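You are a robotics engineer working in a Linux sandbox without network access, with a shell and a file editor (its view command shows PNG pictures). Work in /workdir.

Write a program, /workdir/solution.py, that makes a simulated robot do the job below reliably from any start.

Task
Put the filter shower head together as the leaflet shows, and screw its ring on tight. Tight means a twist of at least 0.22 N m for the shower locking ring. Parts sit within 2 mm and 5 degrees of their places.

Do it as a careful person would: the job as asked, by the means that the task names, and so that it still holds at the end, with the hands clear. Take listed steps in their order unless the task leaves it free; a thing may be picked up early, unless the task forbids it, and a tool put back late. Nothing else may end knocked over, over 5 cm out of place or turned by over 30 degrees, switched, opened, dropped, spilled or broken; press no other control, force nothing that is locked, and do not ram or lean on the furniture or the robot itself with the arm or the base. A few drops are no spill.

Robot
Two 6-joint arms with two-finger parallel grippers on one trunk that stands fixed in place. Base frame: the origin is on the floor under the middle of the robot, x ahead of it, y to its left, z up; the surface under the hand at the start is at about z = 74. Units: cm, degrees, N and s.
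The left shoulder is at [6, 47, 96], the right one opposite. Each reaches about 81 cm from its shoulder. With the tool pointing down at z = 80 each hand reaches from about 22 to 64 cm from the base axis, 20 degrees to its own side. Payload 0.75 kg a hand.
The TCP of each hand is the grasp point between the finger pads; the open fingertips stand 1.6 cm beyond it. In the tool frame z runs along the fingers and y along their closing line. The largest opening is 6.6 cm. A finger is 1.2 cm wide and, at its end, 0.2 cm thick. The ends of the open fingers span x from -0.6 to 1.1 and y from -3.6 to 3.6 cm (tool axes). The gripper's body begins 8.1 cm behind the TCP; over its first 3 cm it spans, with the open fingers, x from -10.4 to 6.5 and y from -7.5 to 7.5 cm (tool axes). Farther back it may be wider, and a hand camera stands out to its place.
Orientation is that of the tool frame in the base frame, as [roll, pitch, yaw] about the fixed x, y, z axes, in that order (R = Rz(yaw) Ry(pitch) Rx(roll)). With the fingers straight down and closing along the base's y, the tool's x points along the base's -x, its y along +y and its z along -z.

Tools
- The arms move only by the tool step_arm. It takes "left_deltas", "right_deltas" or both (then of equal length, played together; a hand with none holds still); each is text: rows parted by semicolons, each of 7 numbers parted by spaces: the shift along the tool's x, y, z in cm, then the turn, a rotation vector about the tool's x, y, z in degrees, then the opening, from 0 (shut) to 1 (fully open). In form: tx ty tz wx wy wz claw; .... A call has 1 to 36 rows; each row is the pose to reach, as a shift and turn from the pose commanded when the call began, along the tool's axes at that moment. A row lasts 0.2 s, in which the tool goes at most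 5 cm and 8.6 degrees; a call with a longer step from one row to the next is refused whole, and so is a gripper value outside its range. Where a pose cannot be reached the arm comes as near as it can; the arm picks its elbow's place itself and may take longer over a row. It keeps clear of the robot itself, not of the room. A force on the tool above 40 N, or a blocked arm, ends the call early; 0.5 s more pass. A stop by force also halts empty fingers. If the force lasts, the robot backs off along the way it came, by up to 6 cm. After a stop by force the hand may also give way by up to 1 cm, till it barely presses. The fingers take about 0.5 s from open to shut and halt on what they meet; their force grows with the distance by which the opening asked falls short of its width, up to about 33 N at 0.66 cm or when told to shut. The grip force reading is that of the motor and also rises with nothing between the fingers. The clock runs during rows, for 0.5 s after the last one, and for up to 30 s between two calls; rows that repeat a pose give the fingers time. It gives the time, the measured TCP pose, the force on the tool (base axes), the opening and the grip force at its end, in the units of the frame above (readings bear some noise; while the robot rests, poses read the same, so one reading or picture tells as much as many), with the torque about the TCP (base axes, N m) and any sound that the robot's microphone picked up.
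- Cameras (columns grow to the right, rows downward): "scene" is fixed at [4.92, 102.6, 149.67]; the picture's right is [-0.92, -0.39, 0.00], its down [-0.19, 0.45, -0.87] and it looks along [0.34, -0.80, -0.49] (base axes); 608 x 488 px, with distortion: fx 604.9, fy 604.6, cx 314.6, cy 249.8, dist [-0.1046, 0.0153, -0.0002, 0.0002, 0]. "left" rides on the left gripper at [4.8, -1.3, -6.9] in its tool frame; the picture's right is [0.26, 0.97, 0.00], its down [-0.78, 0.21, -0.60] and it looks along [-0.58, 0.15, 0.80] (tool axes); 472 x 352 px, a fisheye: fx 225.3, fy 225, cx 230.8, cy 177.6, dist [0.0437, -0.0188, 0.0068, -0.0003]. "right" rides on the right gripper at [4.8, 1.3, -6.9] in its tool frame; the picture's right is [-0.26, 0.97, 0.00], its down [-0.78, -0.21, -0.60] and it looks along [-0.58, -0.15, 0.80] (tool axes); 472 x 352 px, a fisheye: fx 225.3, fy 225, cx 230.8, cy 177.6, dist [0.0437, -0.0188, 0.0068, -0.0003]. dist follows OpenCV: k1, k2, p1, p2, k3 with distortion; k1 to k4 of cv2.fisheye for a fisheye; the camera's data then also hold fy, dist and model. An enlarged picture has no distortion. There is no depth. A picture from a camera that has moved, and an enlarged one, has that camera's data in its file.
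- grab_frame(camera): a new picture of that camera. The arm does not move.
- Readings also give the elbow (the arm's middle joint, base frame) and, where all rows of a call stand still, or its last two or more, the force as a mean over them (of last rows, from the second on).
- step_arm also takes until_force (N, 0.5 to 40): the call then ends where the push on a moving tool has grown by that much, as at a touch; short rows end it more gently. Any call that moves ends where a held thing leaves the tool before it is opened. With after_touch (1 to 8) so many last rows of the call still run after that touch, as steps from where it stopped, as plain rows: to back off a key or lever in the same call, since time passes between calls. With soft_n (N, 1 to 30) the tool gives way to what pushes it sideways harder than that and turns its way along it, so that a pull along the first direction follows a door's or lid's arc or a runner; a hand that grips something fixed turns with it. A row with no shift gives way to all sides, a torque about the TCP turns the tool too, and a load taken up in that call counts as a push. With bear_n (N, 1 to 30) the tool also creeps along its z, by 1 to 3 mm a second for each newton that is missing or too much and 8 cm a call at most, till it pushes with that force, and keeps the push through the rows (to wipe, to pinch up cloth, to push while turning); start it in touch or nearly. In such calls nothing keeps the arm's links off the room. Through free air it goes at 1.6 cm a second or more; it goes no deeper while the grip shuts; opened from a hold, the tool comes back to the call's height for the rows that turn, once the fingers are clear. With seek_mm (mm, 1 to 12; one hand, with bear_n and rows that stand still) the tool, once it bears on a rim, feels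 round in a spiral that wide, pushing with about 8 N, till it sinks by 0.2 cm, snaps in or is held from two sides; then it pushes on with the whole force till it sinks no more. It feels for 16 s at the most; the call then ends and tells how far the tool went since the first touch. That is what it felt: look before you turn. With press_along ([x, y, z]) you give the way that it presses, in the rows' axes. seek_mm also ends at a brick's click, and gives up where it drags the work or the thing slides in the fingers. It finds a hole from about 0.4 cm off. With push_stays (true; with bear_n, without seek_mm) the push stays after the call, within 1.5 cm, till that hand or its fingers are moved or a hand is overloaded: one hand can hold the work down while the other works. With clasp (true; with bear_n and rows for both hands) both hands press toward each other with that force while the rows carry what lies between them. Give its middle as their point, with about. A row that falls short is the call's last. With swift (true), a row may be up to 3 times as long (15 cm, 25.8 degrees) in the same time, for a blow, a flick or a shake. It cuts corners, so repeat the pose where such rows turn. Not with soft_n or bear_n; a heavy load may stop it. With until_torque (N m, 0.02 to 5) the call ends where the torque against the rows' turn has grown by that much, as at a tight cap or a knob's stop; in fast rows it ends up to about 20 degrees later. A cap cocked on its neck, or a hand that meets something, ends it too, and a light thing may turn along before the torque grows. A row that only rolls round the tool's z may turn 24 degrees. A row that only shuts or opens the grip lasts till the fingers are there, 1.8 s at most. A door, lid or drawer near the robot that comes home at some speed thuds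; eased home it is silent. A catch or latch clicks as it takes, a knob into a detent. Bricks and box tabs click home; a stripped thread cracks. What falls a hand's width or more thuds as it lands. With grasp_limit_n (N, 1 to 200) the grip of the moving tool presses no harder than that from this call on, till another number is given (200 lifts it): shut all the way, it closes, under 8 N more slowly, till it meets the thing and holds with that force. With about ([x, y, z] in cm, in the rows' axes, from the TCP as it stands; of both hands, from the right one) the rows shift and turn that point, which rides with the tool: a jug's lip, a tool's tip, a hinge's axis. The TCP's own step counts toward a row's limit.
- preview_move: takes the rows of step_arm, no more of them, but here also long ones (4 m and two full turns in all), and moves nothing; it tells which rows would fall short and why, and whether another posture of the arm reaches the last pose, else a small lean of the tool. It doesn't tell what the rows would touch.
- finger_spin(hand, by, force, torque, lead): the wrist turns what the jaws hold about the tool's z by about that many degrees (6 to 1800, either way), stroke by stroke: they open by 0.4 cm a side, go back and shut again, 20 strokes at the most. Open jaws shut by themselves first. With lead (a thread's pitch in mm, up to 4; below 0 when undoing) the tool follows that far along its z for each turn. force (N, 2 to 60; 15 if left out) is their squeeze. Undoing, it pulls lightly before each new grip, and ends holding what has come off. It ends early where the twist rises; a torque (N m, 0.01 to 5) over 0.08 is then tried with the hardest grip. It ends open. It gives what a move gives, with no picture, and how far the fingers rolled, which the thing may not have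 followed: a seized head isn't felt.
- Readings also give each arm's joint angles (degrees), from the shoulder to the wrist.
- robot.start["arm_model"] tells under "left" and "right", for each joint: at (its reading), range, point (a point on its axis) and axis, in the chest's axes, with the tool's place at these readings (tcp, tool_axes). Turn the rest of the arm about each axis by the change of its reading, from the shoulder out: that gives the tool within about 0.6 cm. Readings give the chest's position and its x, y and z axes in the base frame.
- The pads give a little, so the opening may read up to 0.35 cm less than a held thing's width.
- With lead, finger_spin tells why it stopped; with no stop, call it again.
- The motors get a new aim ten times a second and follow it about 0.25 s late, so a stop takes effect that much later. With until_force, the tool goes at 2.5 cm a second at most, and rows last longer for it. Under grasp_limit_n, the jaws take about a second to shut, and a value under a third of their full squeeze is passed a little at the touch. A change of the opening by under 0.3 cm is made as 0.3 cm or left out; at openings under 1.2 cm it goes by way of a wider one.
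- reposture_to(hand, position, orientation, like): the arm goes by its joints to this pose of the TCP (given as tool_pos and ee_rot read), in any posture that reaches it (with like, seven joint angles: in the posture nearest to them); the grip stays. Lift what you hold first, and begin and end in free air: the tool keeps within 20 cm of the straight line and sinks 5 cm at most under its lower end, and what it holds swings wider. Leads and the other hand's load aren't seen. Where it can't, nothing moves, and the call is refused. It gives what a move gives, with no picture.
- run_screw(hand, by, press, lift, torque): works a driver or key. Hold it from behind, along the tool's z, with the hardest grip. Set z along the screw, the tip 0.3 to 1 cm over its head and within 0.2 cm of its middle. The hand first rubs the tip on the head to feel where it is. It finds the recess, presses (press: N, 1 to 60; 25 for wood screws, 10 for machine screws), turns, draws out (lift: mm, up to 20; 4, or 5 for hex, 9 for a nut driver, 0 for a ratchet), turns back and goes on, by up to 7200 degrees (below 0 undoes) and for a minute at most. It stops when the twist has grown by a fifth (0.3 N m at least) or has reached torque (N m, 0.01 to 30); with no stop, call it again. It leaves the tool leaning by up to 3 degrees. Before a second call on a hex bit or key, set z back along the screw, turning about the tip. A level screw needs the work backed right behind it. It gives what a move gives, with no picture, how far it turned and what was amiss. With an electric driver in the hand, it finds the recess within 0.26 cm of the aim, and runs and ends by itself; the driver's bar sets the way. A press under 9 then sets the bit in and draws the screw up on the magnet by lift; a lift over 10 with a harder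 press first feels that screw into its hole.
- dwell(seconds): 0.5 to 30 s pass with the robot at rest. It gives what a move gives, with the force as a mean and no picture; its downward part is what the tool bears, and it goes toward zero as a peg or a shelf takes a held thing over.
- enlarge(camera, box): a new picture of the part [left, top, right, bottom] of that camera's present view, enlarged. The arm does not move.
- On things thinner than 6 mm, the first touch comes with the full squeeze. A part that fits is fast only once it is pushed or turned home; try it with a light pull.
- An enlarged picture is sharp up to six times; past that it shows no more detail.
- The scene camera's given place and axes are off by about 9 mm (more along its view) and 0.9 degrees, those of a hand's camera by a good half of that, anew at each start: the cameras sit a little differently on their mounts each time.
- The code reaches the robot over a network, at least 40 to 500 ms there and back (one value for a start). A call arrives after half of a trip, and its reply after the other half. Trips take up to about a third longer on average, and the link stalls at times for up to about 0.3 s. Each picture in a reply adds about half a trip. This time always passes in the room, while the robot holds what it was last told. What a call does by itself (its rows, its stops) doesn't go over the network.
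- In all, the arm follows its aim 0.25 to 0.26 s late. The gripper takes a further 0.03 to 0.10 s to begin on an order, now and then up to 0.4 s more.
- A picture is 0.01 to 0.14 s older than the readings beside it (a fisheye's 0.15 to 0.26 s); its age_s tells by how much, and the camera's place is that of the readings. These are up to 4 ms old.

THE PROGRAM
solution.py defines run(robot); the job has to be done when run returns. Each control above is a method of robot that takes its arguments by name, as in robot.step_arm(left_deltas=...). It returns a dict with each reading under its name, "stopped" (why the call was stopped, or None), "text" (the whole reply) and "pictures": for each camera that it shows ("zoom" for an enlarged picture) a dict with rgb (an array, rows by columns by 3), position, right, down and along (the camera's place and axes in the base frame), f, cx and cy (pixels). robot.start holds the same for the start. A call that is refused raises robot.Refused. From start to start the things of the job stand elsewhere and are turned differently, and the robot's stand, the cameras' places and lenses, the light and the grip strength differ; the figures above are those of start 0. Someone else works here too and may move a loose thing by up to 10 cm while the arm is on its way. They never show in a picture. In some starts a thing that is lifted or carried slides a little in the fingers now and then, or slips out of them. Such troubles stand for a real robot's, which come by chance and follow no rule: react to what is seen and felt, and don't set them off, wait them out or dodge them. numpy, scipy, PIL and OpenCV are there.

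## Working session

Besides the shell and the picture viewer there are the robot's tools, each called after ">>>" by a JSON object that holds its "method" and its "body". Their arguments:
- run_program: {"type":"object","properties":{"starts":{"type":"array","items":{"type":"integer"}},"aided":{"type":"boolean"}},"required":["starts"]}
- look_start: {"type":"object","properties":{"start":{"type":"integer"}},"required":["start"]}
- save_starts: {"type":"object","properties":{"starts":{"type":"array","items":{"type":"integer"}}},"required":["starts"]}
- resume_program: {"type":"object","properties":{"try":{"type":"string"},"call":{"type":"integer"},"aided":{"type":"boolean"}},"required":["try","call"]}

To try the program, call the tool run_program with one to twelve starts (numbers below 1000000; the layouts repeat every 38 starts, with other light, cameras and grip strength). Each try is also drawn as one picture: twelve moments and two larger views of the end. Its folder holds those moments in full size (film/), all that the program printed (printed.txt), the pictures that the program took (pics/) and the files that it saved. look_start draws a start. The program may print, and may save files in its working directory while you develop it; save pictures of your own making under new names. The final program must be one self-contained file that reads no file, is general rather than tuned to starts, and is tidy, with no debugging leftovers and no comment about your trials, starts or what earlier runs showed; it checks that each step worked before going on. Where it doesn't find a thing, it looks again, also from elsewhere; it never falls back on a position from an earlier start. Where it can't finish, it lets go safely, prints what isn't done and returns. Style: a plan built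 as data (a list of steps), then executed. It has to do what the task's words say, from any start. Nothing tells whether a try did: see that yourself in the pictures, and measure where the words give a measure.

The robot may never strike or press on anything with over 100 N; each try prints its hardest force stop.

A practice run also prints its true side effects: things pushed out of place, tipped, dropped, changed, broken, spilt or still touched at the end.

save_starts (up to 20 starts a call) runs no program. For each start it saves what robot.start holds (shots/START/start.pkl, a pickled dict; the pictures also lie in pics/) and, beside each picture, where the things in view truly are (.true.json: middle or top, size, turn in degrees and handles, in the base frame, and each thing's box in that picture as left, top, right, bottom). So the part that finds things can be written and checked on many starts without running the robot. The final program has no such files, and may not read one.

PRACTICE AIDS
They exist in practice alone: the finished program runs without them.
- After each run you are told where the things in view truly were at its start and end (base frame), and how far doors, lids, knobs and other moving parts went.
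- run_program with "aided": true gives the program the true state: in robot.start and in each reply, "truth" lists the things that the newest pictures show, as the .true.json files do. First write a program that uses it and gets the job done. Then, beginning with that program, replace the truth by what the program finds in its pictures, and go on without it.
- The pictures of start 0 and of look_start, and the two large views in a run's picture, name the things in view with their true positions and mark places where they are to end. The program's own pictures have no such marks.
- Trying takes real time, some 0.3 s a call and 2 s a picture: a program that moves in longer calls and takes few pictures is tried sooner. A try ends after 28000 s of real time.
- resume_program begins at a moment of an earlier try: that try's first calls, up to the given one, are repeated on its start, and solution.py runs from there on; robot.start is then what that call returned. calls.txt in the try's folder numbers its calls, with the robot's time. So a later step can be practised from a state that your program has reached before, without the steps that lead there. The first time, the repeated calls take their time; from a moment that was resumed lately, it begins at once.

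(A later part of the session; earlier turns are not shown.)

```bash
cd /workdir && cat src/a_geom.py src/b_arm.py
```

```text
"""Put the filter shower head together and screw its locking ring on tight.

Units are cm, degrees, N and s.  A pose is a 4x4 matrix in the base frame.
"""
from contextlib import suppress
from copy import copy
from dataclasses import dataclass
from itertools import product

import cv2
import numpy as np
from scipy.optimize import least_squares
from scipy.spatial.transform import Rotation


class Trouble(Exception):
    """A step did not work out."""


# ---------------------------------------------------------------- geometry

UP = np.array([0.0, 0.0, 1.0])
norm = np.linalg.norm
inv = np.linalg.inv


def unit(v):
    return v / norm(v, axis=-1, keepdims=True)


def pose(place=(0, 0, 0), axes=np.eye(3)):
    T = np.eye(4)
    T[:3, :3], T[:3, 3] = axes, place
    return T


def shift(x=0.0, y=0.0, z=0.0):
    return pose((x, y, z))


def turn(axis, degrees):
    i, j = {"x": (1, 2), "y": (2, 0), "z": (0, 1)}[axis]
    T = np.eye(4)
    T[i, i] = T[j, j] = np.cos(np.radians(degrees))
    T[j, i] = np.sin(np.radians(degrees))
    T[i, j] = -T[j, i]
    return T


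def twist(step):
    """The pose for a shift and a rotation vector."""
    return pose(step[:3], Rotation.from_rotvec(step[3:], degrees=True).as_matrix())


def step_between(A, B):
    """Shift and rotation vector that lead from A to B, in A's axes."""
    D = inv(A) @ B
    return np.r_[D[:3, 3], Rotation.from_matrix(D[:3, :3]).as_rotvec(degrees=True)]


def stood(T, axis=UP):
    """T turned about its origin, the short way, till its z lies along axis."""
    across = np.cross(T[:3, 2], axis)
    spin = across * angle(T[:3, 2], axis) / max(norm(across), 1e-9)
    return pose(T[:3, 3], Rotation.from_rotvec(spin, degrees=True).as_matrix() @ T[:3, :3])


def angle(a, b):
    return np.degrees(np.arccos(np.clip(unit(a) @ unit(b), -1, 1)))


def apply(T, points):
    return np.asarray(points) @ T[:3, :3].T + T[:3, 3]


def apart(A, B):
    """Level distance between two poses."""
    return norm(A[:2, 3] - B[:2, 3])


def backed(tool, by):
    return tool @ shift(z=-by)


def raised(T, by):
    return shift(z=by) @ T


def cheapest(options):
    """Of tuples that begin with a cost, the one with the least."""
    return min(options, key=lambda option: option[0])


# -------------------------------------------------------------------- arms

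SHOULDER = {"left": np.array([6.0, 47.0, 96.0]), "right": np.array([6.0, -47.0, 96.0])}
UPPER_ARM, FOREARM, HAND, ELBOW_SET = 30.594, 30.0, 20.0, 11.31
FULL_OPENING = 6.6
SAG = np.array([0.03, 0.5, 0.0, 0.25, 0.0, -0.18])
PLAY = np.array([0.15, 1.1, 0.38, 0.15, 0.21, 0.18])
FINGERS_DOWN = turn("y", 180)


def forward(side, q):
    """Tool pose for base, shoulder, elbow, forearm roll, wrist pitch and spin."""
    return (shift(*SHOULDER[side]) @ turn("z", q[0]) @ turn("y", q[1] + ELBOW_SET)
            @ shift(z=UPPER_ARM) @ turn("y", q[2] - ELBOW_SET) @ shift(z=FOREARM)
            @ turn("z", q[3]) @ turn("y", q[4]) @ turn("z", q[5]) @ shift(z=HAND))


def inverse(side, T):
    wrist = T[:3, 3] - HAND * T[:3, 2] - SHOULDER[side]
    span = min(norm(wrist), UPPER_ARM + FOREARM - 1e-3)
    base = np.degrees(np.arctan2(wrist[1], wrist[0]))
    slope = np.degrees(np.arctan2(norm(wrist[:2]), wrist[2]))
    rise, fall = (np.degrees(np.arccos((a * a + span * span - b * b) / (2 * a * span)))
                  for a, b in ((UPPER_ARM, FOREARM), (FOREARM, UPPER_ARM)))
    W = (turn("z", base) @ turn("y", slope + fall)).T[:3, :3] @ T[:3, :3]
    wrist_joints = np.arctan2(W[1, 2], W[0, 2]), np.arccos(W[2, 2]), np.arctan2(W[2, 1], -W[2, 0])
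    return np.r_[base, slope - rise - ELBOW_SET, rise + fall + ELBOW_SET, np.degrees(wrist_joints)]


def camera_pose(picture):
    U, _, V = np.linalg.svd(np.array([picture[k] for k in ("right", "down", "along")]).T)
    return pose(picture["position"], U @ V)


class Arm:
    """One arm with its camera; takes and gives poses freed of the readings' errors."""

    def __init__(self, robot, side):
        self.robot, self.side = robot, side
        self.error = np.zeros(6)
        self.sightings = []
        self.play = PLAY.copy()
        self.claw = 1.0
        self.read(robot.start)
        self.way = np.zeros(6)
        self.command = self.joints - SAG
        self.lens = robot.start["pictures"][side]
        self.mount = inv(self.pose) @ camera_pose(self.lens)

    def read(self, reply):
        axes = Rotation.from_euler("xyz", reply[self.side + "_ee_rot"], degrees=True).as_matrix()
        self.joints = inverse(self.side, pose(reply[self.side + "_tool_pos"], axes))
        self.opening = reply[self.side + "_opening"]
        self.torque = np.array(reply[self.side + "_torque"])

    def lose_command(self):
        self.way = np.zeros(6)
        self.command = self.joints

    @property
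    def pose(self):
        return forward(self.side, self.joints + self.error)

    def solve(self, T):
        return inverse(self.side, T) - self.error

    def strain(self, T):
        """Degrees by which a pose lies outside the joints' comfortable ranges."""
        q = self.solve(T)
        low, high = (-90, -40, 36, -80, 12, -165), (90, 68, 150, 80, 122, 165)
        beyond = max(0, norm(T[:3, 3] - HAND * T[:3, 2] - SHOULDER[self.side]) - 60)
        return np.maximum(np.maximum(low - q, q - high), 0).sum() + 10 * beyond

    def reach(self, points):
        return norm(np.asarray(points)[..., :2] - SHOULDER[self.side][:2], axis=-1)

    def calibrate(self, seen, height, place=(np.nan, np.nan)):
        """Learn the joints' zero errors from a thing that is known to stand level; gives its pose anew."""
        self.sightings.append((self.joints, inv(self.pose) @ seen, np.r_[place, height]))

        def misfit(error):
            out = [error / 2.0]
            for joints, in_tool, known in self.sightings:
                T = forward(self.side, joints + error) @ in_tool
                out += [np.degrees(T[:2, 2]) / 0.6, np.nan_to_num(T[:3, 3] - known) / 0.25]
            return np.concatenate(out)

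        self.error = least_squares(misfit, self.error, loss="soft_l1", f_scale=2).x
        return self.pose @ self.sightings[-1][1]

    def path(self, targets, pace):
        """Joint readings along straight lines through the targets."""
        here, out = self.joints, []
        for target in targets:
            there = self.solve(target)
            A, B = forward(self.side, here), forward(self.side, there)
            rows = max(norm(B[:3, 3] - A[:3, 3]) / pace, abs(there[5] - here[5]) / 7.5,
                       norm(step_between(A, B)[3:]) / 7.5, 1)
            for s in np.linspace(0, 1, int(np.ceil(rows)) + 1)[1:]:
                T = forward(self.side, here + s * (there - here))
                T[:3, 3] = A[:3, 3] + s * (B[:3, 3] - A[:3, 3])
                out.append(inverse(self.side, T))
            here = there
        return out

    def send(self, commands, **options):
        """Play joint commands as rows of step_arm."""
        poses = [forward(self.side, self.command)]
        for q in commands:
            A = poses[-1]
            step = step_between(A, forward(self.side, q))
            parts = int(max(norm(step[:3]) / 4.9, norm(step[3:]) / 8.4)) + 1
            poses += [A @ twist(step * (i + 1) / parts) for i in range(parts)]
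        for first in range(0, len(poses) - 1, 36):
            rows = [np.r_[step_between(poses[first], T), self.claw] for T in poses[first + 1:first + 37]]
            text = ";".join(" ".join(f"{value:.3f}" for value in row) for row in rows)
            reply = self.robot.step_arm(**{self.side + "_deltas": text}, **options)
            self.read(reply)
            if reply["stopped"]:
                self.lose_command()
                return reply["stopped"]
        self.command = commands[-1]
        return None

    def move(self, *targets, pace=3.5, rest=2, opening=None, free=True):
        """Go through the targets, leading each joint by its friction; gives the shortfall."""
        if opening is not None:
            self.claw = opening / FULL_OPENING
        start = last = self.joints
        commands = []
        for q in self.path(targets, pace):
            moving = abs(q - last) > 0.04
            self.way = np.where(moving, np.sign(q - last), self.way)
            last = np.where(moving, q, last)
            commands.append(last - SAG + self.way * self.play)
        stopped = self.send(commands + commands[-1:] * rest)
        if stopped:
            raise Trouble(f"the {self.side} arm was stopped: {stopped}")
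        if free:
            if abs(last - start).max() < 3:
                self.play = np.clip(self.play + 0.25 * self.way * (last - self.joints), 0.8 * PLAY, 1.2 * PLAY)
            self.command = self.joints - SAG + self.way * self.play
        return targets[-1][:3, 3] - self.pose[:3, 3]

    def settle(self, target, within, **options):
        """Come to rest at the target; the light wrist joints make up the last sideways error."""
        miss = self.move(target, rest=3, **options)
        for _ in range(5):
            wrist = backed(self.pose, HAND)
            rise = -miss @ wrist[:3, 2] / wrist[2, 2]
            if abs(rise) > 0.25 or norm(miss[:2]) > 0.45:
                self.move(target, rest=3)
            elif norm(miss[:2]) > within:
                self.move(stood(wrist, unit(target[:3, 3] + rise * UP - wrist[:3, 3])) @ shift(z=HAND))
            else:
                break
            miss = target[:3, 3] - self.pose[:3, 3]
        return miss

    def roll(self, degrees, rows, **options):
        """Turn the wrist alone; gives why it was stopped, if it was."""
        commands = [self.command + (0, 0, 0, 0, 0, a) for a in np.linspace(0, degrees, rows + 1)[1:]]
        return self.send(commands + commands[-1:], **options)

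    def stir(self):
        """Take the fingertips round a small spiral by the wrist alone, keeping any push."""
        pitch = np.radians(self.joints[4])
        phases = np.linspace(0, 4 * np.pi, 17)[1:]
        sways = np.interp(phases, (0, 4 * np.pi), (0.5, 1.2)) * np.exp(1j * phases)
        commands = [self.command + (0, 0, 0, s.real / np.sin(pitch), s.imag, -s.real / np.tan(pitch)) for s in sways]
        self.send(commands + [self.command] * 2)

    def grip(self, opening, **options):
        self.claw = opening / FULL_OPENING
        self.send([self.command] * 3, **options)
        return self.opening

    def box_around(self, point, radius):
        """The part of the fisheye picture that shows a ball around a point."""
        v = apply(inv(self.pose @ self.mount), point)
        off = np.radians(angle(v, UP))
        bend = 1 + self.lens["dist"] @ off ** np.array([2, 4, 6, 8])
        middle = self.lens["f"] * off * bend * unit(v[:2]) + (self.lens["cx"], self.lens["cy"])
        half = min(self.lens["f"] * radius / norm(v), 150)
        size = np.array(self.lens["rgb"].shape[1::-1])
        middle = np.clip(middle, half, size - half)
        return [int(c) for c in np.r_[middle - half, middle + half]]

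    def look(self, box):
        picture = self.robot.enlarge(camera=self.side, box=box)["pictures"]["zoom"]
        return View(picture, self.pose @ self.mount)

    def view(self, point, radius):
        return self.look(self.box_around(point, radius)).mask_fingers(self.pose, self.opening)

    def wide_view(self):
        return self.look([50, 0, 420, 240]).mask_fingers(self.pose, self.opening)

    def calibrate_camera(self):
        """Learn from the open fingers where the camera sits; tells whether they showed well."""
        view = self.look([110, 50, 350, 230])
        view.camera = self.mount
        tool, score = find_fingers(view, self.opening)
        if score > 0.8:
            self.mount = inv(tool) @ self.mount
        return score > 0.8
```

```bash
cd /workdir && cat src/c_vision.py
```

```text
# ------------------------------------------------------------------ seeing

@dataclass
class Shape:
    """A round thing; z runs along its axis, from its main top face."""
    circles: list           # sharp edges: (radius, z)
    solids: list            # what blocks the view: (inner radius, outer radius, lowest z, highest z)

    @property
    def radius(self):
        return max(solid[1] for solid in self.solids)

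    @property
    def foot(self):
        return min(solid[2] for solid in self.solids)

    @property
    def top(self):
        return max(solid[3] for solid in self.solids)


SHAPES = {
    "strainer": Shape([(2.07, -0.04), (2.07, -0.42), (1.8, 0), (0.5, 1.3), (0.38, 1.44)],
                      [(0, 2.07, -0.42, -0.04), (0, 0.5, 0, 1.3), (0, 0.38, 0, 1.44)]),
    "filter": Shape([(2.1, -0.04), (2.1, -2.18), (0.7, 0.81), (0.615, 0.95), (0.7, 0)],
                    [(0, 2.1, -2.18, -0.04), (0, 0.7, 0, 0.81), (0, 0.615, 0, 0.95), (0, 2, -2.22, -2)]),
    "seal": Shape([(2.53, -0.02), (2.53, -0.21), (1.83, -0.08), (1.855, -0.77)],
                  [(1.83, 2.53, -0.21, -0.08), (1.93, 2.53, -0.1, -0.02), (1.855, 2.14, -0.77, -0.21),
                   (1.95, 2.1, -0.8, 0)]),
    "plate": Shape([(2.555, -0.15), (2.54, -0.29), (0.705, 0.925), (0.547, 1.1), (0.706, 0)],
                   [(0, 2.54, -0.29, -0.15), (0, 2.3, -0.2, 0), (0, 0.705, 0, 0.925), (0, 0.547, 0, 1.1),
                    (0, 1.7, -0.7, -0.2)]),
    "ring": Shape([(2.89, 0), (2.165, 0), (2.12, -0.29), (2.93, -1.91)],
                  [(2.165, 2.89, -0.2, 0), (2.12, 2.89, -0.29, -0.06), (2.6, 2.93, -1.91, -0.3), (2.65, 2.85, -1.96, 0)]),
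    "body": Shape([(2.15, -0.1), (2.25, 0), (2.46, 0), (2.55, -0.12), (2.81, -1.2), (2.9, -1.36)],
                  [(2.15, 2.55, -1.2, -0.12), (2.25, 2.46, -0.12, 0), (2.15, 2.89, -4.6, -1.36)]),
}
HANDLE_END, HANDLE_AXIS = 18.0, -2.3
TABLE, BOARD_TOP = 74.0, 75.2
BOARD_HALF = np.array([14.0, 22.0])
CELL = 0.25
GROUND = np.dstack(np.meshgrid(np.arange(6, 80, CELL), np.arange(-50, 50, CELL), indexing="ij"))


def finger_corners(opening, side, back=-1.0):
    """A finger as a wedge in the tool frame: four corners at its tip, four farther back."""
    tip = np.array([[0.87, 0.0, 1.6], [-0.13, 0.0, 1.6], [0.87, 0.17, 1.6], [-0.13, 0.17, 1.6]])
    flare = np.array([[0.2, 0.12, -1], [-0.33, 0.08, -1], [0.2, 0.44, -1], [-0.33, 0.44, -1]])
    return (np.vstack([tip, tip + flare * (1.6 - back)]) + (0, opening / 2, 0)) * (1, side, 1)


def gradients(image):
    return cv2.Sobel(image, -1, 1, 0, scale=1 / 8), cv2.Sobel(image, -1, 0, 1, scale=1 / 8)


def edge_tensor(image):
    """Per pixel: the edge's direction as a doubled angle (two values), and its energy."""
    gx, gy = gradients(image)
    return np.dstack([(gx * gx - gy * gy).sum(2), 2 * (gx * gy).sum(2), (gx * gx + gy * gy).sum(2)])


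def sample(image, pixels):
    grid = pixels.reshape(-1, pixels.shape[-2], 2).astype(np.float32)
    return cv2.remap(image, grid, None, cv2.INTER_LINEAR).reshape(pixels.shape[:-1] + image.shape[2:])


class View:
    """An enlarged picture and the pose of its camera."""

    def __init__(self, picture, camera):
        self.rgb, self.camera = picture["rgb"], camera
        self.f, self.middle = picture["f"], np.array([picture["cx"], picture["cy"]]) - 0.5
        lab = cv2.cvtColor(self.rgb.astype(np.float32) / 255, cv2.COLOR_RGB2Lab)
        self.lab = cv2.GaussianBlur(lab, (0, 0), 0.8)
        self.tint = self.lab[..., 1:] / (self.lab[..., :1] + 16)
        self.tensor = edge_tensor(self.lab * np.float32([1, 1.5, 1.5]))
        self.free = np.zeros(self.rgb.shape[:2], np.uint8)
        self.free[3:-3, 3:-3] = 1
        self.cover = []

    @property
    def eye(self):
        return self.camera[:3, 3]

    def pixels(self, points):
        v = (points - self.eye) @ self.camera[:3, :3]
        return self.f * v[..., :2] / np.maximum(v[..., 2:], 0.1) + self.middle

    def from_above(self, image, height):
        """A picture's values over GROUND."""
        return sample(image, self.pixels(np.dstack([GROUND, np.full(GROUND.shape[:2], height)])))

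    def mask_fingers(self, tool, opening):
        for side in (-1, 1):
            corners = self.pixels(apply(tool, finger_corners(opening, side, -4)))
            hull = cv2.convexHull(np.round(corners).astype(np.int32))
            cv2.fillConvexPoly(self.free, hull, 0)
            cv2.polylines(self.free, [hull], True, 0, 6)
        return self

    def hidden(self, points, shape, T):
        """Which points the shape at T hides from the camera."""
        local, eye = apply(inv(T), points), apply(inv(T), self.eye)
        slope = (eye - local)[:, :2] / (eye - local)[:, 2:]
        nearest = -(local[:, :2] * slope).sum(1) / (slope * slope).sum(1)
        out = np.zeros(len(points), bool)
        for inner, outer, bottom, top in shape.solids:
            low, high = np.maximum(bottom - local[:, 2], 0), top - local[:, 2]
            least, first, last = (norm(local[:, :2] + slope * rise[:, None], axis=1)
                                  for rise in (np.clip(nearest, low, high), low, high))
            out |= (high > low + 0.004) & (least < outer - 0.004) & (np.maximum(first, last) > inner + 0.004)
        return out

    def outline(self, shape, T, count=72):
        """Points on the edges that the camera can see, and the edges' directions there."""
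        points, along = [], []
        for radius, z in shape.circles:
            a = np.linspace(0, 2 * np.pi, count if radius > 1.2 else count // 2, endpoint=False)
            points.append(np.c_[radius * np.cos(a), radius * np.sin(a), 0 * a + z])
            along.append(np.c_[-np.sin(a), np.cos(a), 0 * a])
        points, along = apply(T, np.vstack(points)), np.vstack(along) @ T[:3, :3].T
        seen = ~np.any([self.hidden(points, *thing) for thing in [(shape, T)] + self.cover], axis=0)
        return points[seen], along[seen]

    def nearest_edges(self, points, along, reach):
        """For each point: its normal in the picture, the way to the best edge, and how good that is."""
        at = self.pixels(points)
        normal = unit(self.pixels(points + 0.01 * along) - at)[:, ::-1] * (1, -1)
        offsets = np.arange(-reach - 1.0, reach + 2.0)
        line = at[:, None] + normal[:, None] * offsets[:, None]
        tensor = sample(self.tensor, line)
        nx, ny = normal.T[:, :, None]
        energy = np.maximum(tensor[..., 0] * (nx * nx - ny * ny) + tensor[..., 1] * 2 * nx * ny, 0)
        before, here, after = (np.sqrt(energy[:, i:len(offsets) - 2 + i]) for i in range(3))
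        way = offsets[1:-1] + 0.5 * (before - after) / np.minimum(before - 2 * here + after, -1e-6)
        way = np.clip(way, -2 * reach, 2 * reach)
        worth = energy[:, 1:-1] / (tensor[:, 1:-1, 2] + 4) * np.exp(-2 * (way / reach) ** 2)
        worth *= (here >= before) & (here > after) & (sample(self.free, line)[:, 1:-1] > 0)
        best = np.arange(len(points)), worth.argmax(1)
        return normal, way[best], worth[best]

    def snap(self, edges, T, reaches, stiffness, firm=0.0):
        """Move T till edges(T) lie on the picture's edges, keeping its axis so firmly; gives it and a score."""
        score, axis = 0.0, T[:3, 2]
        for reach in reaches:
            points, along = edges(T)
            free = sample(self.free, self.pixels(points)[None])[0] > 0 if len(points) else []
            if np.sum(free) < 20:
                return T, 0.0
            points, along = points[free], along[free]
            normal, way, worth = self.nearest_edges(points, along, reach)
            at, lever = self.pixels(points), np.radians(points - T[:3, 3])
            moves = list(np.eye(3)) + [np.cross(axis, lever) for axis in np.eye(3)]
            A = np.array([((self.pixels(points + 1e-3 * m) - at) * normal).sum(1) / 1e-3 for m in moves])
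            lean = np.r_[0, 0, 0, np.degrees(np.cross(T[:3, 2], axis))]
            pull = np.repeat([0, firm], 3)
            step = np.linalg.solve((A * worth) @ A.T + np.diag(stiffness + pull), (A * worth) @ way + pull * lean)
            T = pose(T[:3, 3] + step[:3], twist(step)[:3, :3] @ T[:3, :3])
            score = worth.sum() / max(len(worth), 0.5 * len(free))
        return T, score

    def scan(self, shape, guess, spread, depths, tilts):
        """Poses around the guess, best first, by sliding the outline over the picture's edges."""
        cell, ray, distance = 0.08, unit(guess[:3, 3] - self.eye), norm(guess[:3, 3] - self.eye)
        plane = stood(pose(guess[:3, 3]), -ray)
        half, whole = int(3.4 / cell), int((3.4 + spread) / cell)
        x, y = np.meshgrid(*[np.arange(-whole, whole + 1) * cell] * 2)
        grid = self.pixels(apply(plane, np.dstack([x, y, 0 * x])))
        soft = cv2.GaussianBlur(self.lab, (0, 0), 0.4 * cell * self.f / distance)
        tensor = edge_tensor(sample(soft, grid) * np.float32([1, 1.5, 1.5]))
        field = tensor[..., :2] / (tensor[..., 2:] + 16) * sample(self.free, grid)[..., None]

        def flat(points):
            way = points - self.eye
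            return way @ plane[:3, :2] / (way @ ray)[:, None] * distance / cell

        found = []
        leans = [turn("z", a) @ turn("x", t) @ turn("z", -a) for t in tilts for a in range(0, 360, 45)]
        for T in [guess @ lean for lean in leans] or [guess]:
            points, along = self.outline(shape, T, 120)
            for depth in depths if len(points) else ():
                at = flat(points + depth * ray)
                tx, ty = unit(flat(points + depth * ray + 0.01 * along) - at).T
                column, row = np.clip(np.round(at).astype(int) + half, 0, 2 * half).T
                stencil = np.zeros((2 * half + 1, 2 * half + 1, 2), np.float32)
                np.add.at(stencil, (row, column), np.c_[ty * ty - tx * tx, -2 * tx * ty])
                _, score, _, peak = cv2.minMaxLoc(cv2.matchTemplate(field, stencil, cv2.TM_CCORR))
                spot = apply(plane, np.r_[np.add(peak, half - whole) * cell, 0])
                place = self.eye + (spot - self.eye) * (1 + depth / distance)
                found.append((score / len(points), pose(place, T[:3, :3])))
        return [T for _, T in sorted(found, key=lambda entry: -entry[0])]

    def locate(self, shape, guess, spread, depths, tilts=(), firm=0.0, possible=lambda T: True):
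        """The shape's pose near the guess, and the share of its edges that the picture shows."""
        starts = list(filter(possible, self.scan(shape, guess, spread, depths, ())))[:3]
        if tilts:
            starts += list(filter(possible, self.scan(shape, guess, spread, depths, tilts)))[:5]
        fits = [self.snap(lambda T: self.outline(shape, T), start, (6, 5, 4, 3, 3, 2, 2, 2),
                          np.repeat([5, 0.002], 3), firm) for start in starts]
        return max((fit for fit in fits if possible(fit[0])), default=(guess, 0.0),
                   key=lambda fit: fit[1] - 0.003 * min(angle(fit[0][:3, 2], guess[:3, 2]), 10))

    def colours_fit(self, name, T):
        """Only the seal is red, and only the filter has a blue knob."""
        a = np.linspace(0, 2 * np.pi, 24)
        face, knob = (np.median(sample(self.tint, self.pixels(apply(T, points))[None])[0], axis=0)
                      for points in (np.c_[r * np.cos(a), r * np.sin(a), 0 * a + z] for r, z in ((2, 0), (0.3, 0.96))))
        red, blue = face[0] > 0.3, knob[1] < -0.25
        return red if name == "seal" else not red and blue == (name == "filter")


def finger_edges(opening):
    """Points on the open fingers' silhouettes (tool frame), their directions and each finger's middle."""
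    points, along, middles = [], [], []
    for side in (-1, 1):
        corner = finger_corners(opening, side)
        for a, b, count in ((2, 6, 24), (0, 1, 16), (1, 5, 24)):
            points.append(corner[a] + np.linspace(0.1, 0.9, count)[:, None] * (corner[b] - corner[a]))
            along += [unit(corner[b] - corner[a])] * count
            middles += [corner.mean(0)] * count
    return np.vstack(points), np.array(along), np.array(middles)


def find_fingers(view, opening):
    """The tool's pose in a view whose camera is given in the tool frame, and how well it fits."""
    points, along, middles = finger_edges(opening)
    at = view.pixels(points)
    out = unit(view.pixels(points + 0.01 * along) - at)[:, ::-1] * (1, -1)
    out *= np.sign(((at - view.pixels(middles)) * out).sum(1))[:, None]
    light = np.log(np.maximum(view.lab[..., 0], 0) + 15)
    across = np.arange(-1.5, 1.51, 0.1)
    best, T = -np.inf, np.eye(4)
    for depth in across[::3]:
        shifts = apply(pose(axes=view.camera[:3, :3]), [(x, y, depth) for x in across for y in across])
        at = view.pixels(points + shifts[:, None])
        score = np.minimum(sample(light, at + 4 * out) - sample(light, at - 4 * out), 0.6).mean(1)
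        if score.max() > best:
            best, T = score.max(), pose(shifts[score.argmax()])
    for reaches, turning in (((8, 5, 3), 1e5), ((5, 4, 3, 3, 3, 3, 3), 0.05)):
        T, score = view.snap(lambda T: (apply(T, points), along @ T[:3, :3].T), T, reaches, np.repeat([5, turning], 3))
    return T, score


def handle_edges(T, eye):
    """Points on the silhouette of the body's handle, which lies along -x, and their directions."""
    x = np.linspace(4.5, 15, 40)
    radius = np.interp(x, (4, 7, 9.8, 10, 15), (0.9, 1.05, 1.15, 1.28, 1.3))
    axis = apply(T, np.c_[-x, 0 * x, 0 * x + HANDLE_AXIS])
    aside = radius[:, None] * unit(np.cross(T[:3, 0], axis - eye))
    return np.vstack([axis + aside, axis - aside]), np.tile(T[:3, 0], (2 * len(x), 1))


def find_handle(view, cup):
    """The body's pose with the way that its handle points, and how well that fits."""
    reach = max(2, round(0.4 * view.f / norm(cup[:3, 3] - view.eye)))
    poses = [pose(cup[:3, 3]) @ turn("z", yaw) for yaw in np.arange(0, 360, 0.75)]
    return max(((T, view.nearest_edges(*handle_edges(T, view.eye), reach)[2].mean()) for T in poses),
               key=lambda fit: fit[1])


def ring_gap(view, ring):
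    """How far the ring's top seems to stand over the spray plate."""
    view.cover = [(SHAPES["ring"], ring)]
    return max(np.arange(0.2, 1.2, 0.04),
               key=lambda gap: view.nearest_edges(*view.outline(SHAPES["plate"], raised(ring, -gap)), 2)[2].mean())


def inside_board(board, points):
    """How far inside the board's edge points lie."""
    local = (np.asarray(points)[..., :2] - board[:2, 3]) @ board[:2, :2]
    return (BOARD_HALF - abs(local)).min(-1)


def board_edges(T, eye):
    """Points on the board's silhouette and their directions."""
    points, along = [], []
    for axis, side in product((0, 1), (-1, 1)):
        edge = np.zeros((60, 3))
        side_shows = side * apply(inv(T), eye)[axis] > BOARD_HALF[axis]
        edge[:, axis] = side * (BOARD_HALF[axis] - (0 if side_shows else 0.1))
        edge[:, 1 - axis] = np.linspace(-0.95, 0.95, 60) * BOARD_HALF[1 - axis]
        edge[:, 2] = (TABLE - BOARD_TOP) * side_shows
        points.append(apply(T, edge))
        along += [T[:3, 1 - axis]] * 60
    return np.vstack(points), np.array(along)


def find_board(view):
    """The pose of the green board's top, and how well it fits."""
    seen = view.from_above(view.free, BOARD_TOP) > 0
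    redness = view.tint[..., 0]
    level = np.percentile(view.from_above(redness, BOARD_TOP)[seen], 8)
    green = np.clip((level + 0.17 - redness) / 0.17, 0, 1) * (view.lab[..., 0] > 15)
    field = np.clip(view.from_above(green, BOARD_TOP) - 0.65, -0.2, 0.2) * seen
    patch = GROUND[:160, :220] - GROUND[80, 110]
    fits = []
    for yaw in range(-15, 16, 3):
        stencil = np.where(inside_board(turn("z", yaw), patch) > 0, 1, 0).astype(np.float32)
        _, score, _, (column, row) = cv2.minMaxLoc(cv2.matchTemplate(field, stencil, cv2.TM_CCORR))
        fits.append((-score, shift(*GROUND[row + 80, column + 110], BOARD_TOP) @ turn("z", yaw)))
    sketch = copy(view)
    sketch.tensor = edge_tensor(np.dstack([16 * green] * 3))
    return sketch.snap(lambda T: board_edges(T, view.eye), cheapest(fits)[1], (16, 12, 9, 6, 4, 3, 3, 2),
                       np.full(6, 0.2))


def find_spots(view, board, count=12):
    """Places where something round differs in colour from the board and the table, clearest first."""
    tint, seen = view.from_above(view.tint, BOARD_TOP), view.from_above(view.free, BOARD_TOP) > 0
    inside = inside_board(board, GROUND)
    ahead = abs((GROUND - board[:2, 3]) @ board[:2, 0])
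    on, off = seen & (inside > 2), seen & (inside < -2) & (ahead < BOARD_HALF[0])
    if not (on.any() and off.any()):
        return []
    green, wood = np.median(tint[on], axis=0), np.median(tint[off], axis=0)
    share = np.clip((tint - green) @ (wood - green) / norm(wood - green) ** 2, inside < -1.8, inside < 1.0)
    odd = np.minimum(norm(tint - green - share[..., None] * (wood - green), axis=2), 0.12) * seen

    x, y = np.meshgrid(*[np.arange(-5.5, 5.6, CELL)] * 2)
    radius, bearing = np.hypot(x, y), np.degrees(np.arctan2(y, x))

    def sectors(inner, outer):
        kernels = [(radius > inner) & (radius < outer) & ((bearing - start) % 360 < 45) for start in range(0, 360, 45)]
        return np.sort([cv2.filter2D(odd, -1, np.float32(kernel / kernel.sum())) for kernel in kernels], axis=0)

    score = sectors(1.2, 2.8)[:4].mean(0) - sectors(3.8, 5.5)[2:6].mean(0)
    score *= np.where(ahead < BOARD_HALF[0] + 3.5, 1, 0.4) * (inside > -16) * seen
    spots = []
    while len(spots) < count and score.max() > 0.02:
        spots.append(np.r_[GROUND[np.unravel_index(score.argmax(), score.shape)], BOARD_TOP])
        score[norm(GROUND - spots[-1][:2], axis=2) < 3.8] = 0
    return spots
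```

```bash
cd /workdir && cat src/d_plan.py src/z_dev.py mk.py ed.py tr.sh xs4.py
```

```text
# ---------------------------------------------------------------- planning

LEAFLET_LEAN = np.radians(28)
PLATFORM_EDGE, PLATFORM_TOP = 18.3, 83.0
UPRIGHT_REACH = 56.5
IMPOSSIBLE = 100


@dataclass
class Handling:
    """How a thing is gripped and where it goes; heights are those of its main top face over the rim."""
    tip: tuple              # where the fingertips go, in the thing's frame
    width: float
    approach: float         # opening on the way to it
    squeeze: float
    tilt: float = 0         # how far the hand may lean from its axis when it is put in
    release: float = 0      # height at which it is let go
    seat: float = 0         # height at which it ends
    pad: float = 0.3        # where on the pads it lies, along the tool's x
    wall: float = 0         # radius of its wall, if it is pinched by that


HANDLING = {
    "strainer": Handling((0, 0, 0.3), 1.0, 2.6, 20, 12, -1.7, -3.58),
    "filter": Handling((0, 0, 0.2), 1.4, 3.0, 20, 32, -1.1, -1.27),
    "seal": Handling((0, 0, -0.5), 0.75, 2.2, 12, 22, 1.1, 0.3, wall=2.1),
    "plate": Handling((0, 0, 0.25), 1.4, 3.0, 20, 32, 1.3, 0.6),
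    "ring": Handling((0, 0, -1.3), 5.9, 6.6, 22, 32, 1.5, 1.55, pad=0.15),
    "body": Handling((-5.5, 0, HANDLE_AXIS - 1.5), 2.3, 5.2, 33),
    "handle": Handling((-14.0, 0, HANDLE_AXIS - 1.5), 2.6, 5.6, 33),
}


def hand_balls(tool, opening):
    """The hand as balls: middles in the base frame and radii; the first two are the fingertips."""
    fingers = [(x, side * (opening / 2 + out), z, r)
               for x, out, z, r in ((0.35, -0.1, 1.1, 0.5), (0.3, -0.1, 0.2, 0.9), (0.2, 0.1, -1.2, 1.3),
                                    (0.1, 0.4, -3.2, 1.8), (0, 0.3, -5.8, 2.1)) for side in (-1, 1)]
    rail = [(0, y, -10.4, 2.3) for y in (-5.4, -2.7, 0, 2.7, 5.4)]
    rest = [(5, 0, -8.3, 2.4), (-4.5, 0, -11, 2.6), (-8, 0, -10.8, 2.7), (0, 0, -15, 3.6), (0, 0, -20, 3.8)]
    balls = np.array(fingers + rail + rest)
    return apply(tool, balls[:, :3]), balls[:, 3]


def posts(name, T):
    """A thing as upright cylinders: x, y, radius, top."""
    shape = SHAPES[name]
    out = [(*T[:2, 3], shape.radius, T[2, 3] + shape.top + shape.radius * norm(T[:2, 2]) / 2)]
    if name == "body":
        out += [(*(T[:2, 3] - x * T[:2, 0]), 1.4, T[2, 3] + HANDLE_AXIS + 1.3)
                for x in np.linspace(3.5, HANDLE_END - 1, 10)]
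    return np.array(out)


def room_between(ones, others):
    return (norm(ones[:, None, :2] - others[:, :2], axis=2) - ones[:, None, 2] - others[:, 2]).min()


def gap_beyond(sideways, upward):
    """Distance from a solid that ends at a side and at a top."""
    return np.hypot(np.maximum(sideways, 0), np.maximum(upward, 0)) + np.minimum(np.maximum(sideways, upward), 0)


def excess(value):
    return max(value, 0.0)


def grip_pose(name, T, spin, tilt):
    how = HANDLING[name]
    tip = shift(*how.tip) @ shift(z=0.5 * abs(np.sin(np.radians(tilt))))
    return T @ tip @ turn("z", spin) @ shift(y=how.wall) @ turn("y", -tilt) @ FINGERS_DOWN @ shift(-how.pad, 0, -1.6)


class World:
    """Where things are believed to be, and the choice of grips and places."""

    def __init__(self, left, right):
        self.left, self.right = left, right
        self.board = None
        self.things = {}
        self.seated = {}
        self.kept_free = None

    def shape(self, name):
        """A thing's shape; the body's includes what is in it."""
        layers = [(SHAPES[name], 0)] + [(SHAPES[part], up) for part, up in self.seated.items() if name == "body"]
        return Shape([(radius, z + up) for shape, up in layers for radius, z in shape.circles],
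                     [(*solid[:2], solid[2] + up, solid[3] + up) for shape, up in layers for solid in shape.solids])

    def ground(self, point):
        return np.interp(inside_board(self.board, point), (-2.5, 0.5), (TABLE, BOARD_TOP))

    def resting(self, name, place):
        return shift(*place[:2], self.ground(place) - SHAPES[name].foot)

    def can_lie(self, name, T):
        """Whether a thing can rest at a pose, neither sunk into anything nor in the air."""
        if name != "body" and self.in_cup(T):
            return HANDLING[name].seat - 0.9 < T[2, 3] - self.things["body"][2, 3] < 4.5
        return -1.2 < T[2, 3] - self.resting(name, T[:3, 3])[2, 3] < 2.2

    def obstacles(self, *but):
        return np.vstack([posts(name, T) for name, T in self.things.items() if name not in but] + [np.zeros(4)])

    def board_grid(self, step):
        x, y = (np.arange(3 - half, half - 2.9, step) for half in BOARD_HALF)
        return apply(self.board, [(a, b, 0) for a in x for b in y])

    # -- how good a pose of the hand is

    def crowding(self, tool, opening, obstacles):
        """A penalty for a hand that comes near anything."""
        middle, radius = hand_balls(tool, opening)
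        z = middle[:, 2]
        sideways = norm(middle[:, None, :2] - obstacles[:, :2], axis=2) - obstacles[:, 2]
        things = gap_beyond(sideways, z[:, None] - obstacles[:, 3]).min(1) - radius
        ground = z - np.where(inside_board(self.board, middle) > 0, BOARD_TOP, TABLE) - radius
        ground[:4] += (1.2, 1.2, 0.8, 0.8)
        beyond = (middle[:, :2] - self.board[:2, 3]) @ self.board[:2, 0] - BOARD_HALF[0]
        leaflet = (z - TABLE) * np.sin(LEAFLET_LEAN) - (beyond - 1.5) * np.cos(LEAFLET_LEAN) - radius
        platform = gap_beyond(middle[:, 0] - PLATFORM_EDGE, z - PLATFORM_TOP) - radius + 0.5
        gaps = things, ground, leaflet + 0.3 * np.maximum(1 - leaflet, 0), platform
        return 10 * sum(excess(1.2 - gap.min()) ** 2 for gap in gaps)

    def effort(self, arm, tool, opening, obstacles):
        """How awkward it is for the arm to come to this pose along the tool's axis."""
        strain = arm.strain(tool) or arm.strain(backed(tool, 8))
        if strain > 0:
            return IMPOSSIBLE + strain
        spin = arm.solve(tool)[5]
        return abs(spin) / 80 + abs(spin - arm.joints[5]) / 240 + sum(
            self.crowding(backed(tool, by), width, obstacles) / 2 for by, width in ((0, opening), (3.5, FULL_OPENING)))

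    def viewpoint(self, arm, point, distance):
        """A pose near the arm's present one from which its camera looks steeply down on a point."""
        outward = np.degrees(np.arctan2(*(point - SHOULDER[arm.side])[1::-1]))
        obstacles, options = self.obstacles(), []
        for tilt, spin in product((0, 12, 24, 36), range(0, 360, 15)):
            tool = backed(pose(point) @ turn("z", outward) @ turn("y", -tilt) @ turn("z", spin) @ FINGERS_DOWN, distance)
            slant = angle((tool @ arm.mount)[:3, 3] - point, UP)
            cost = IMPOSSIBLE * arm.strain(tool) + self.crowding(tool, FULL_OPENING, obstacles)
            options.append((cost + excess(slant - 22) / 5 + tilt / 30 + norm(arm.solve(tool) - arm.joints) / 100, tool))
        return cheapest(options)[1]

    # -- the parts

    def set_down(self, arm, name, in_hand, place, obstacles):
        """The cheapest way to bring a held part to a place: its cost and its pose there."""
        options = [place @ turn("z", spin) for spin in range(0, 360, 15)]
        return cheapest((self.effort(arm, T @ inv(in_hand), HANDLING[name].approach, obstacles), T) for T in options)

    def put_in(self, arm, name, in_hand, slack=0):
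        """Like set_down, for the part's place in the body."""
        how = HANDLING[name]
        place = raised(self.things["body"], how.release)
        cost, T = self.set_down(arm, name, in_hand, place, self.obstacles(name, "body"))
        return cost + IMPOSSIBLE * (angle(in_hand[:3, 2], -UP) > how.tilt + slack), T

    def free_places(self, name):
        """Free places on the board from which the right hand can take a part and put it in."""
        obstacles, options, places = self.obstacles(name), [], []
        if self.kept_free is not None:
            obstacles = np.vstack([obstacles, posts("body", self.kept_free)])
        for point in self.board_grid(1.5):
            T = self.resting(name, point)
            room, stretch = room_between(posts(name, T), obstacles), self.right.reach(point) - UPRIGHT_REACH
            if room > 1.8 and stretch < HANDLING[name].tilt / 5:
                edge = excess(5.5 - inside_board(self.board, point))
                options.append((excess(3.5 - room) + edge + excess(stretch) / 3 + self.left.reach(point) / 8, T))
        for _, T in sorted(options, key=lambda option: option[0]):
            if all(apart(T, other) > 4 for other in places):
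                places.append(T)
        return places[:8]

    def put_aside(self, arm, name, in_hand, places):
        """Like set_down, for the best of some places."""
        obstacles = self.obstacles(name)
        ways = [self.set_down(arm, name, in_hand, place, obstacles) for place in places]
        return cheapest([(cost + rank / 4, T) for rank, (cost, T) in enumerate(ways)] + [(2 * IMPOSSIBLE, None)])

    def choose_grip(self, arms, name):
        """The cost, arm, spin and tilt with which to take a part."""
        T = self.things[name]
        obstacles = self.obstacles(name, "body") if self.in_cup(T) else self.obstacles(name)
        places, options = self.free_places(name), []
        for arm, tilt in product(arms, (0, 10, 20, 30, 37, -10, -20)):
            cost, spin = cheapest((self.effort(arm, grip_pose(name, T, spin, tilt), HANDLING[name].approach, obstacles),
                                   spin) for spin in range(0, 360, 15))
            if cost < IMPOSSIBLE:
                in_hand = inv(grip_pose(name, np.eye(4), 0, tilt))
                onward = self.put_in(arm, name, in_hand)[0] if self.kept_free is None else IMPOSSIBLE
                cost += onward if onward < 10 else 10 + self.put_aside(arm, name, in_hand, places)[0]
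            options.append((cost + abs(tilt) / 8, arm, spin, tilt))
        return cheapest(options)

    # -- the body

    def choose_hold(self, body):
        """The left hand's grip on the handle, clear of the right hand as that turns over the cup."""
        ring = raised(body, HANDLING["ring"].seat - 0.8)
        turning = [hand_balls(grip_pose("ring", ring, spin, 0), FULL_OPENING) for spin in range(0, 360, 20)]
        others, sizes = (np.concatenate(column) for column in zip(*turning))
        options = []
        for spin, tilt in product((0, 180), range(-30, 31, 10)):
            tool = grip_pose("handle", body, spin, tilt)
            middle, radius = hand_balls(tool, HANDLING["handle"].width)
            gap = (norm(middle[:, None] - others, axis=2) - sizes - radius[:, None]).min()
            cost = self.effort(self.left, tool, HANDLING["handle"].approach, np.zeros((1, 4)))
            options.append((cost + excess(3.2 - gap) ** 2 + abs(tilt) / 30, self.left, spin, tilt))
        return cheapest(options)

    def lie(self, body, slack=0):
        """How badly the body would lie at a pose for being filled."""
        cup, grip = body[:3, 3], apply(body, HANDLING["handle"].tip)
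        stretch = self.right.reach(cup) - UPRIGHT_REACH
        cup_inside, grip_inside = inside_board(self.board, [cup, grip])
        if max(stretch, 3.6 - cup_inside, -grip_inside) > slack:
            return IMPOSSIBLE
        return (excess(stretch + 2) + excess(self.left.reach(cup) - 57) / 3 + excess(self.left.reach(grip) - 52) / 2
                + excess(5.5 - cup_inside) ** 2 / 2 + excess(2.5 - grip_inside))

    def body_lies_well(self):
        """Whether the body may stay where it is; one that is being filled is judged more mildly."""
        body = self.things["body"]
        slack, cost = (2, 16) if self.seated else (0.8, 8)
        return self.lie(body, slack) < IMPOSSIBLE and self.choose_hold(body)[0] < cost

    def in_cup(self, T):
        return "body" in self.things and apart(T, self.things["body"]) < 2.5

    def rooms(self, body):
        """How far each loose part is from the body at a pose."""
        outline = posts("body", body)
        return {name: room_between(outline, posts(name, T)) for name, T in self.things.items() if not self.in_cup(T)}

    def in_the_way(self, body):
        return [name for name, room in self.rooms(body).items() if room < 1.4]

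    def choose_carry(self, arms, target):
        """The grip with which to carry the body to a pose."""
        obstacles = self.obstacles("body", *self.in_the_way(target))
        return cheapest((sum(self.effort(arm, grip_pose("body", T, spin, tilt), HANDLING["body"].approach, obstacles)
                             for T in (self.things["body"], target)) + abs(tilt) / 20, arm, spin, tilt)
                        for arm, spin, tilt in product(arms, (0, 180), range(-30, 31, 10)))

    def choose_lie(self):
        """The cost and pose of the best place for the body."""
        body, options = self.things["body"], []
        points = self.board_grid(1.0)
        for point, yaw in product(points[self.right.reach(points) < UPRIGHT_REACH], range(-180, 1, 10)):
            T = self.resting("body", point) @ turn("z", yaw)
            cost = self.lie(T) + apart(T, body) / 20 + angle(T[:3, 0], body[:3, 0]) / 90
            if cost < IMPOSSIBLE:
                options.append((cost + sum(4 if room < 1.4 else excess(3 - room) ** 2
                                           for room in self.rooms(T).values()), T))
        best, tried = (IMPOSSIBLE, body), []
        for cost, T in sorted(options, key=lambda option: option[0]):
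            if cost > best[0] - 1 or len(tried) > 60:
                break
            if all(apart(T, other) > 2.5 or angle(T[:3, 0], other[:3, 0]) > 15 for other in tried):
                tried.append(T)
                cost += self.choose_hold(T)[0] + self.choose_carry((self.left, self.right), T)[0]
                best = cheapest([best, (cost, T)])
        return best



# ======== development only
import pickle, time, traceback
class Recorder:
    def __init__(s, robot):
        s._r = robot; s.Refused = robot.Refused; s.start = robot.start; s.log = []; s.notes = []; s.states = {}; s.clock = robot.start['clock']; s.out = open('trace.txt', 'w')
    def __getattr__(s, name):
        def call(**k):
            r = getattr(s._r, name)(**k)
            s.log.append((name, k, r)); s.clock = r.get('clock', s.clock)
            if r.get('stopped') or name not in ('step_arm', 'enlarge'): s.say(name, r['text'][:420].replace('\n', ' | ') if name != 'step_arm' else r['stopped'])
            return r
        return call
    def say(s, *a):
        s.out.write(f'{len(s.log) - 1:3d} {s.clock:6.1f} ' + ' '.join(str(np.round(x, 2)) if isinstance(x, (np.ndarray, float)) else str(x) for x in a) + '\n'); s.out.flush()
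    def note(s, kind, **k):
        s.notes.append((len(s.log) - 1, kind, k))
    def save(s):
        pickle.dump((s.start, s.log), open('log.pkl', 'wb'))
        pickle.dump(s.notes, open('notes.pkl', 'wb')); pickle.dump(s.states, open('states.pkl', 'wb')); s.out.close()
def truth(rec):
    th = {t['name'].split()[-1]: t for t in rec.start['truth']}
    out = {}
    for k in SHAPES:
        if k not in th: continue
        t = th[k]; s = SHAPES[k]; T = pose(t['centre']) @ shift(z=-(s.top + s.foot) / 2)
        if k == 'body': T = T @ turn('z', t['yaw']) @ shift(7.6)
        out[k] = T
    b = th['board']
    return out, shift(*b['centre'][:2], BOARD_TOP) @ turn('z', (b['yaw'] + 45) % 90 - 45)
RESUME = None
def snapshot(job):
    arms = [{k: (dict(v, rgb=np.zeros(v['rgb'].shape[:2] + (0,))) if k == 'lens' else v) for k, v in vars(a).items() if k != 'robot'} for a in job.arms]
    return pickle.dumps(dict(arms=arms, world={k: v for k, v in vars(job.world).items() if k not in ('left', 'right')},
        load=job.load and (job.load.arm.side, job.load.name, job.load.in_hand), holder=job.holder and job.holder.side,
        job={k: v for k, v in vars(job).items() if k not in ('robot', 'arms', 'left', 'right', 'world', 'load', 'holder')}))
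def restore(job, blob):
    s = pickle.loads(blob); job.arms = [Arm.__new__(Arm), Arm.__new__(Arm)]; job.left, job.right = job.arms
    for a, d in zip(job.arms, s['arms']): vars(a).update(d, robot=job.robot)
    job.world.left, job.world.right = job.arms; vars(job.world).update(s['world']); vars(job).update(s['job'])
    job.load = s['load'] and Load(getattr(job, s['load'][0]), *s['load'][1:]); job.holder = s['holder'] and getattr(job, s['holder'])
def instrument(rec):
    np.set_printoptions(suppress=True, linewidth=200)
    def wrap(cls, name, after):
        f = getattr(cls, name)
        def g(*a, **k):
            r = f(*a, **k); after(r, *a, **k); return r
        setattr(cls, name, g)
    def nm(shape): return next((k for k, v in SHAPES.items() if v.circles == shape.circles), 'stack')
    def located(r, v, shape, guess, *a, **k):
        rec.note('fit', name=nm(shape), shape=(shape.circles, shape.solids), T=r[0], q=r[1], camera=v.camera, guess=guess, free=np.packbits(v.free), cover=[((c.circles, c.solids), T) for c, T in v.cover], pic=getattr(v, 'pic', None), tool=getattr(v, 'tool', None))
        rec.say('   fit', nm(shape), float(r[1]), r[0][:3, 3], np.degrees(r[0][:2, 2]).round(1), 'moved', r[0][:3, 3] - guess[:3, 3])
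    wrap(View, 'locate', located)
    def looked(v, arm, box):
        v.pic = len(rec.log) - 1; v.tool = arm.pose; rec.note('look', side=arm.side, joints=arm.joints, error=arm.error, mount=arm.mount, opening=arm.opening)
    wrap(Arm, 'look', looked)
    wrap(Arm, 'move', lambda r, arm, *t, **k: rec.say('      move', arm.side[0], t[-1][:3, 3].round(1), 'miss', r, 'q', arm.joints.round(0), '' if k.get('free', True) else rec.log[-1][2][arm.side + '_contact_force']))
    wrap(Arm, 'grip', lambda r, arm, o, **k: rec.say('   grip', arm.side, float(o), '->', r, rec.log[-1][2][arm.side + '_grip_force']))
    wrap(Arm, 'calibrate', lambda r, arm, *a: rec.say('   calib', arm.side, arm.error, r[:3, 3], np.degrees(r[:2, 2]).round(1)))
    wrap(Job, 'see_load', lambda r, job: rec.say('   held', job.load.name, job.load.in_hand[:3, 3], np.degrees(job.load.in_hand[:2, 2]).round(1)))
    wrap(Arm, 'calibrate_camera', lambda r, arm: rec.say('mount', arm.side, r, arm.mount[:3, 3]))
    wrap(Job, 'choose', lambda r, job, c, arms, name: rec.say('choose', name, r[0].side, r[1:]))
    wrap(World, 'choose_lie', lambda r, w: rec.say('LIE', float(r[0]), r[1][:3, 3], float(np.degrees(np.arctan2(r[1][1, 0], r[1][0, 0]))), w.in_the_way(r[1])))
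    wrap(Job, 'look_in_cup', lambda r, job, arm, name: (rec.say('SEAT', name, name in job.world.seated), told(rec)))
    wrap(Job, 'put_down', lambda r, job: rec.say('PUTDOWN'))
    wrap(Job, 'find_things', lambda r, job: rec.say('FOUND', {k: T[:3, 3].round(1).tolist() for k, T in job.world.things.items()}))
    def gw(name, after):
        f = globals()[name]
        def g(*a, **k):
            r = f(*a, **k); after(r, *a, **k); return r
        globals()[name] = g
    gw('find_handle', lambda r, v, cup: (rec.say('   handle', float(r[1]), float(np.degrees(np.arctan2(r[0][1, 0], r[0][0, 0])))), rec.note('handle', pic=v.pic, camera=v.camera, T=r[0], q=r[1], free=np.packbits(v.free), cover=[])))
    gw('find_board', lambda r, v: rec.say('   board', float(r[1]), r[0][:3, 3], np.degrees(r[0][:2, 2]).round(1)))
    gw('find_spots', lambda r, v, b: rec.note('spots', pic=v.pic, camera=v.camera, board=b, spots=r, free=np.packbits(v.free), cover=[]))
    f0 = View.snap
    def snap(v, e, T, reaches, *a):
        r = f0(v, e, T, reaches, *a)
        if reaches[0] == 24: rec.say('   hsnap', float(r[1]), r[0][:3, 3] - T[:3, 3])
        return r
    View.snap = snap
    J = []
    def born(r, job, robot):
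        J.append(job)
        if RESUME: restore(job, RESUME)
    wrap(Job, '__init__', born)
    def staged(title, action):
        def g(job, *a):
            n = len(rec.log); rec.states.setdefault(n, snapshot(job)); r = action(job, *a)
            if len(rec.log) > n: rec.say('DONE', title, 'from call', n)
            return r
        return g
    PLAN[:] = [(t, staged(t, f), *a) for t, f, *a in PLAN]
    def sighted(r, job, spread):
        r = inv(job.world.things['body']) @ job.load.arm.pose @ job.load.in_hand
        rec.say('ALIGN', job.load.name, r[:3, 3], float(angle(r[:3, 2], UP)), told(rec, job.load.name))
    wrap(Job, 'sight_cup', sighted)
    wrap(Arm, 'stir', lambda r, arm: rec.say('STIR', arm.pose[:3, 3]))
    wrap(Job, 'see_ring', lambda r, job, *a: rec.say('RING', r[0][:3, 3], float(r[1]), 'in hand', (inv(job.right.pose) @ r[0])[:3, 3], told(rec, 'ring')))
    wrap(Arm, 'roll', lambda r, arm, d, *a, **k: rec.say('ROLL', d, r, arm.joints[5].round(1), arm.torque, arm.opening, rec.log[-1][2]['right_contact_force']))
    def gripped(r, arm, o, **k):
        job = J[0]
        if o > 0 and job.load and job.load.arm is arm and job.world.in_cup(arm.pose @ job.load.in_hand) and 'truth' in rec.start:
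            arm.view(job.world.things['body'][:3, 3], 5); rec.say('OPENED', told(rec, job.load.name))
    wrap(Arm, 'grip', gripped)
    def settled(r, arm, *a, **k):
        job = J[0]
        if job.load and job.load.arm is arm and 'truth' in rec.start:
            keep = job.load.in_hand, job.world.things['body']; rec.say('LOW', r)
            try: job.sight_cup(0.5)
            except Trouble: pass
            job.load.in_hand, job.world.things['body'] = keep
    wrap(Arm, 'settle', settled)
    def tr(s, why): Exception.__init__(s, why); rec.say('TROUBLE', why)
    Trouble.__init__ = tr
def told(rec, only=None):
    for n, k, r in rec.log[::-1]:
        if r.get('pictures') and r.get('truth'):
            s = ' '.join('%s%s/%s/%s/%s' % (t['name'].split()[-1][:2], t['centre'][:2], t['tilt'], t['foot_top_z'][1], int(t['yaw'])) for t in r['truth'] if t['name'].split()[-1] in ((only, 'body') if only else SHAPES))
            return s if only else rec.say('TRUTH', s)
_run = run
def run(robot):
    if RESUME and 'pictures' in robot.start:
        for d, side in zip(pickle.loads(RESUME)['arms'], ('left', 'right')): robot.start['pictures'].setdefault(side, d['lens'])
    rec = Recorder(robot); instrument(rec)
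    try: _run(rec)
    except Exception: print(traceback.format_exc()[-700:])
    rec.save()
"""mk.py [run call [extra.py]] : dev build, optionally resuming from a saved state"""
import sys,glob,pickle,base64,zlib
s=''.join(open(f).read() for f in sorted(glob.glob('src/[a-z]_*.py')))
if len(sys.argv)>2:
    b=pickle.load(open(f'runs/{sys.argv[1]}/states.pkl','rb'))[int(sys.argv[2])]
    s+=f"\nimport base64,zlib\nRESUME = zlib.decompress(base64.b64decode({base64.b64encode(zlib.compress(b))!r}))\n"
    for f in sys.argv[3:]: s+=open(f).read()
open('solution.py','w').write(s)
def sub(f,a,b):
    s=open(f).read(); assert s.count(a)==1,(f,a,s.count(a)); open(f,'w').write(s.replace(a,b))
def between(f,a,b,new):
    s=open(f).read(); i=s.index(a); j=s.index(b,i); open(f,'w').write(s[:i]+new+s[j:])
A,B,C,D,E,Z=['/workdir/src/'+x for x in ('a_geom.py','b_arm.py','c_vision.py','d_plan.py','e_job.py','z_dev.py')]
#!/bin/bash
# tr.sh run lo hi pattern
awk -v a=$2 -v b=$3 '$1>=a && $1<=b' runs/$1/trace.txt | grep -E "${4:-.}" | cut -c1-${5:-150}
def again(job, name):
    w = job.world
    for _ in range(2):
        if done.count(name) >= 2: return
        job.fit(name)
        done.append(name)
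        w.things[name] = raised(w.things['body'], w.seated.pop(name))
done = []
for n in ("seal", "plate"):
    i = [p[2:] for p in PLAN].index((n,)); PLAN.insert(i, ('again ' + n, again, n))
TRIES = 8
```

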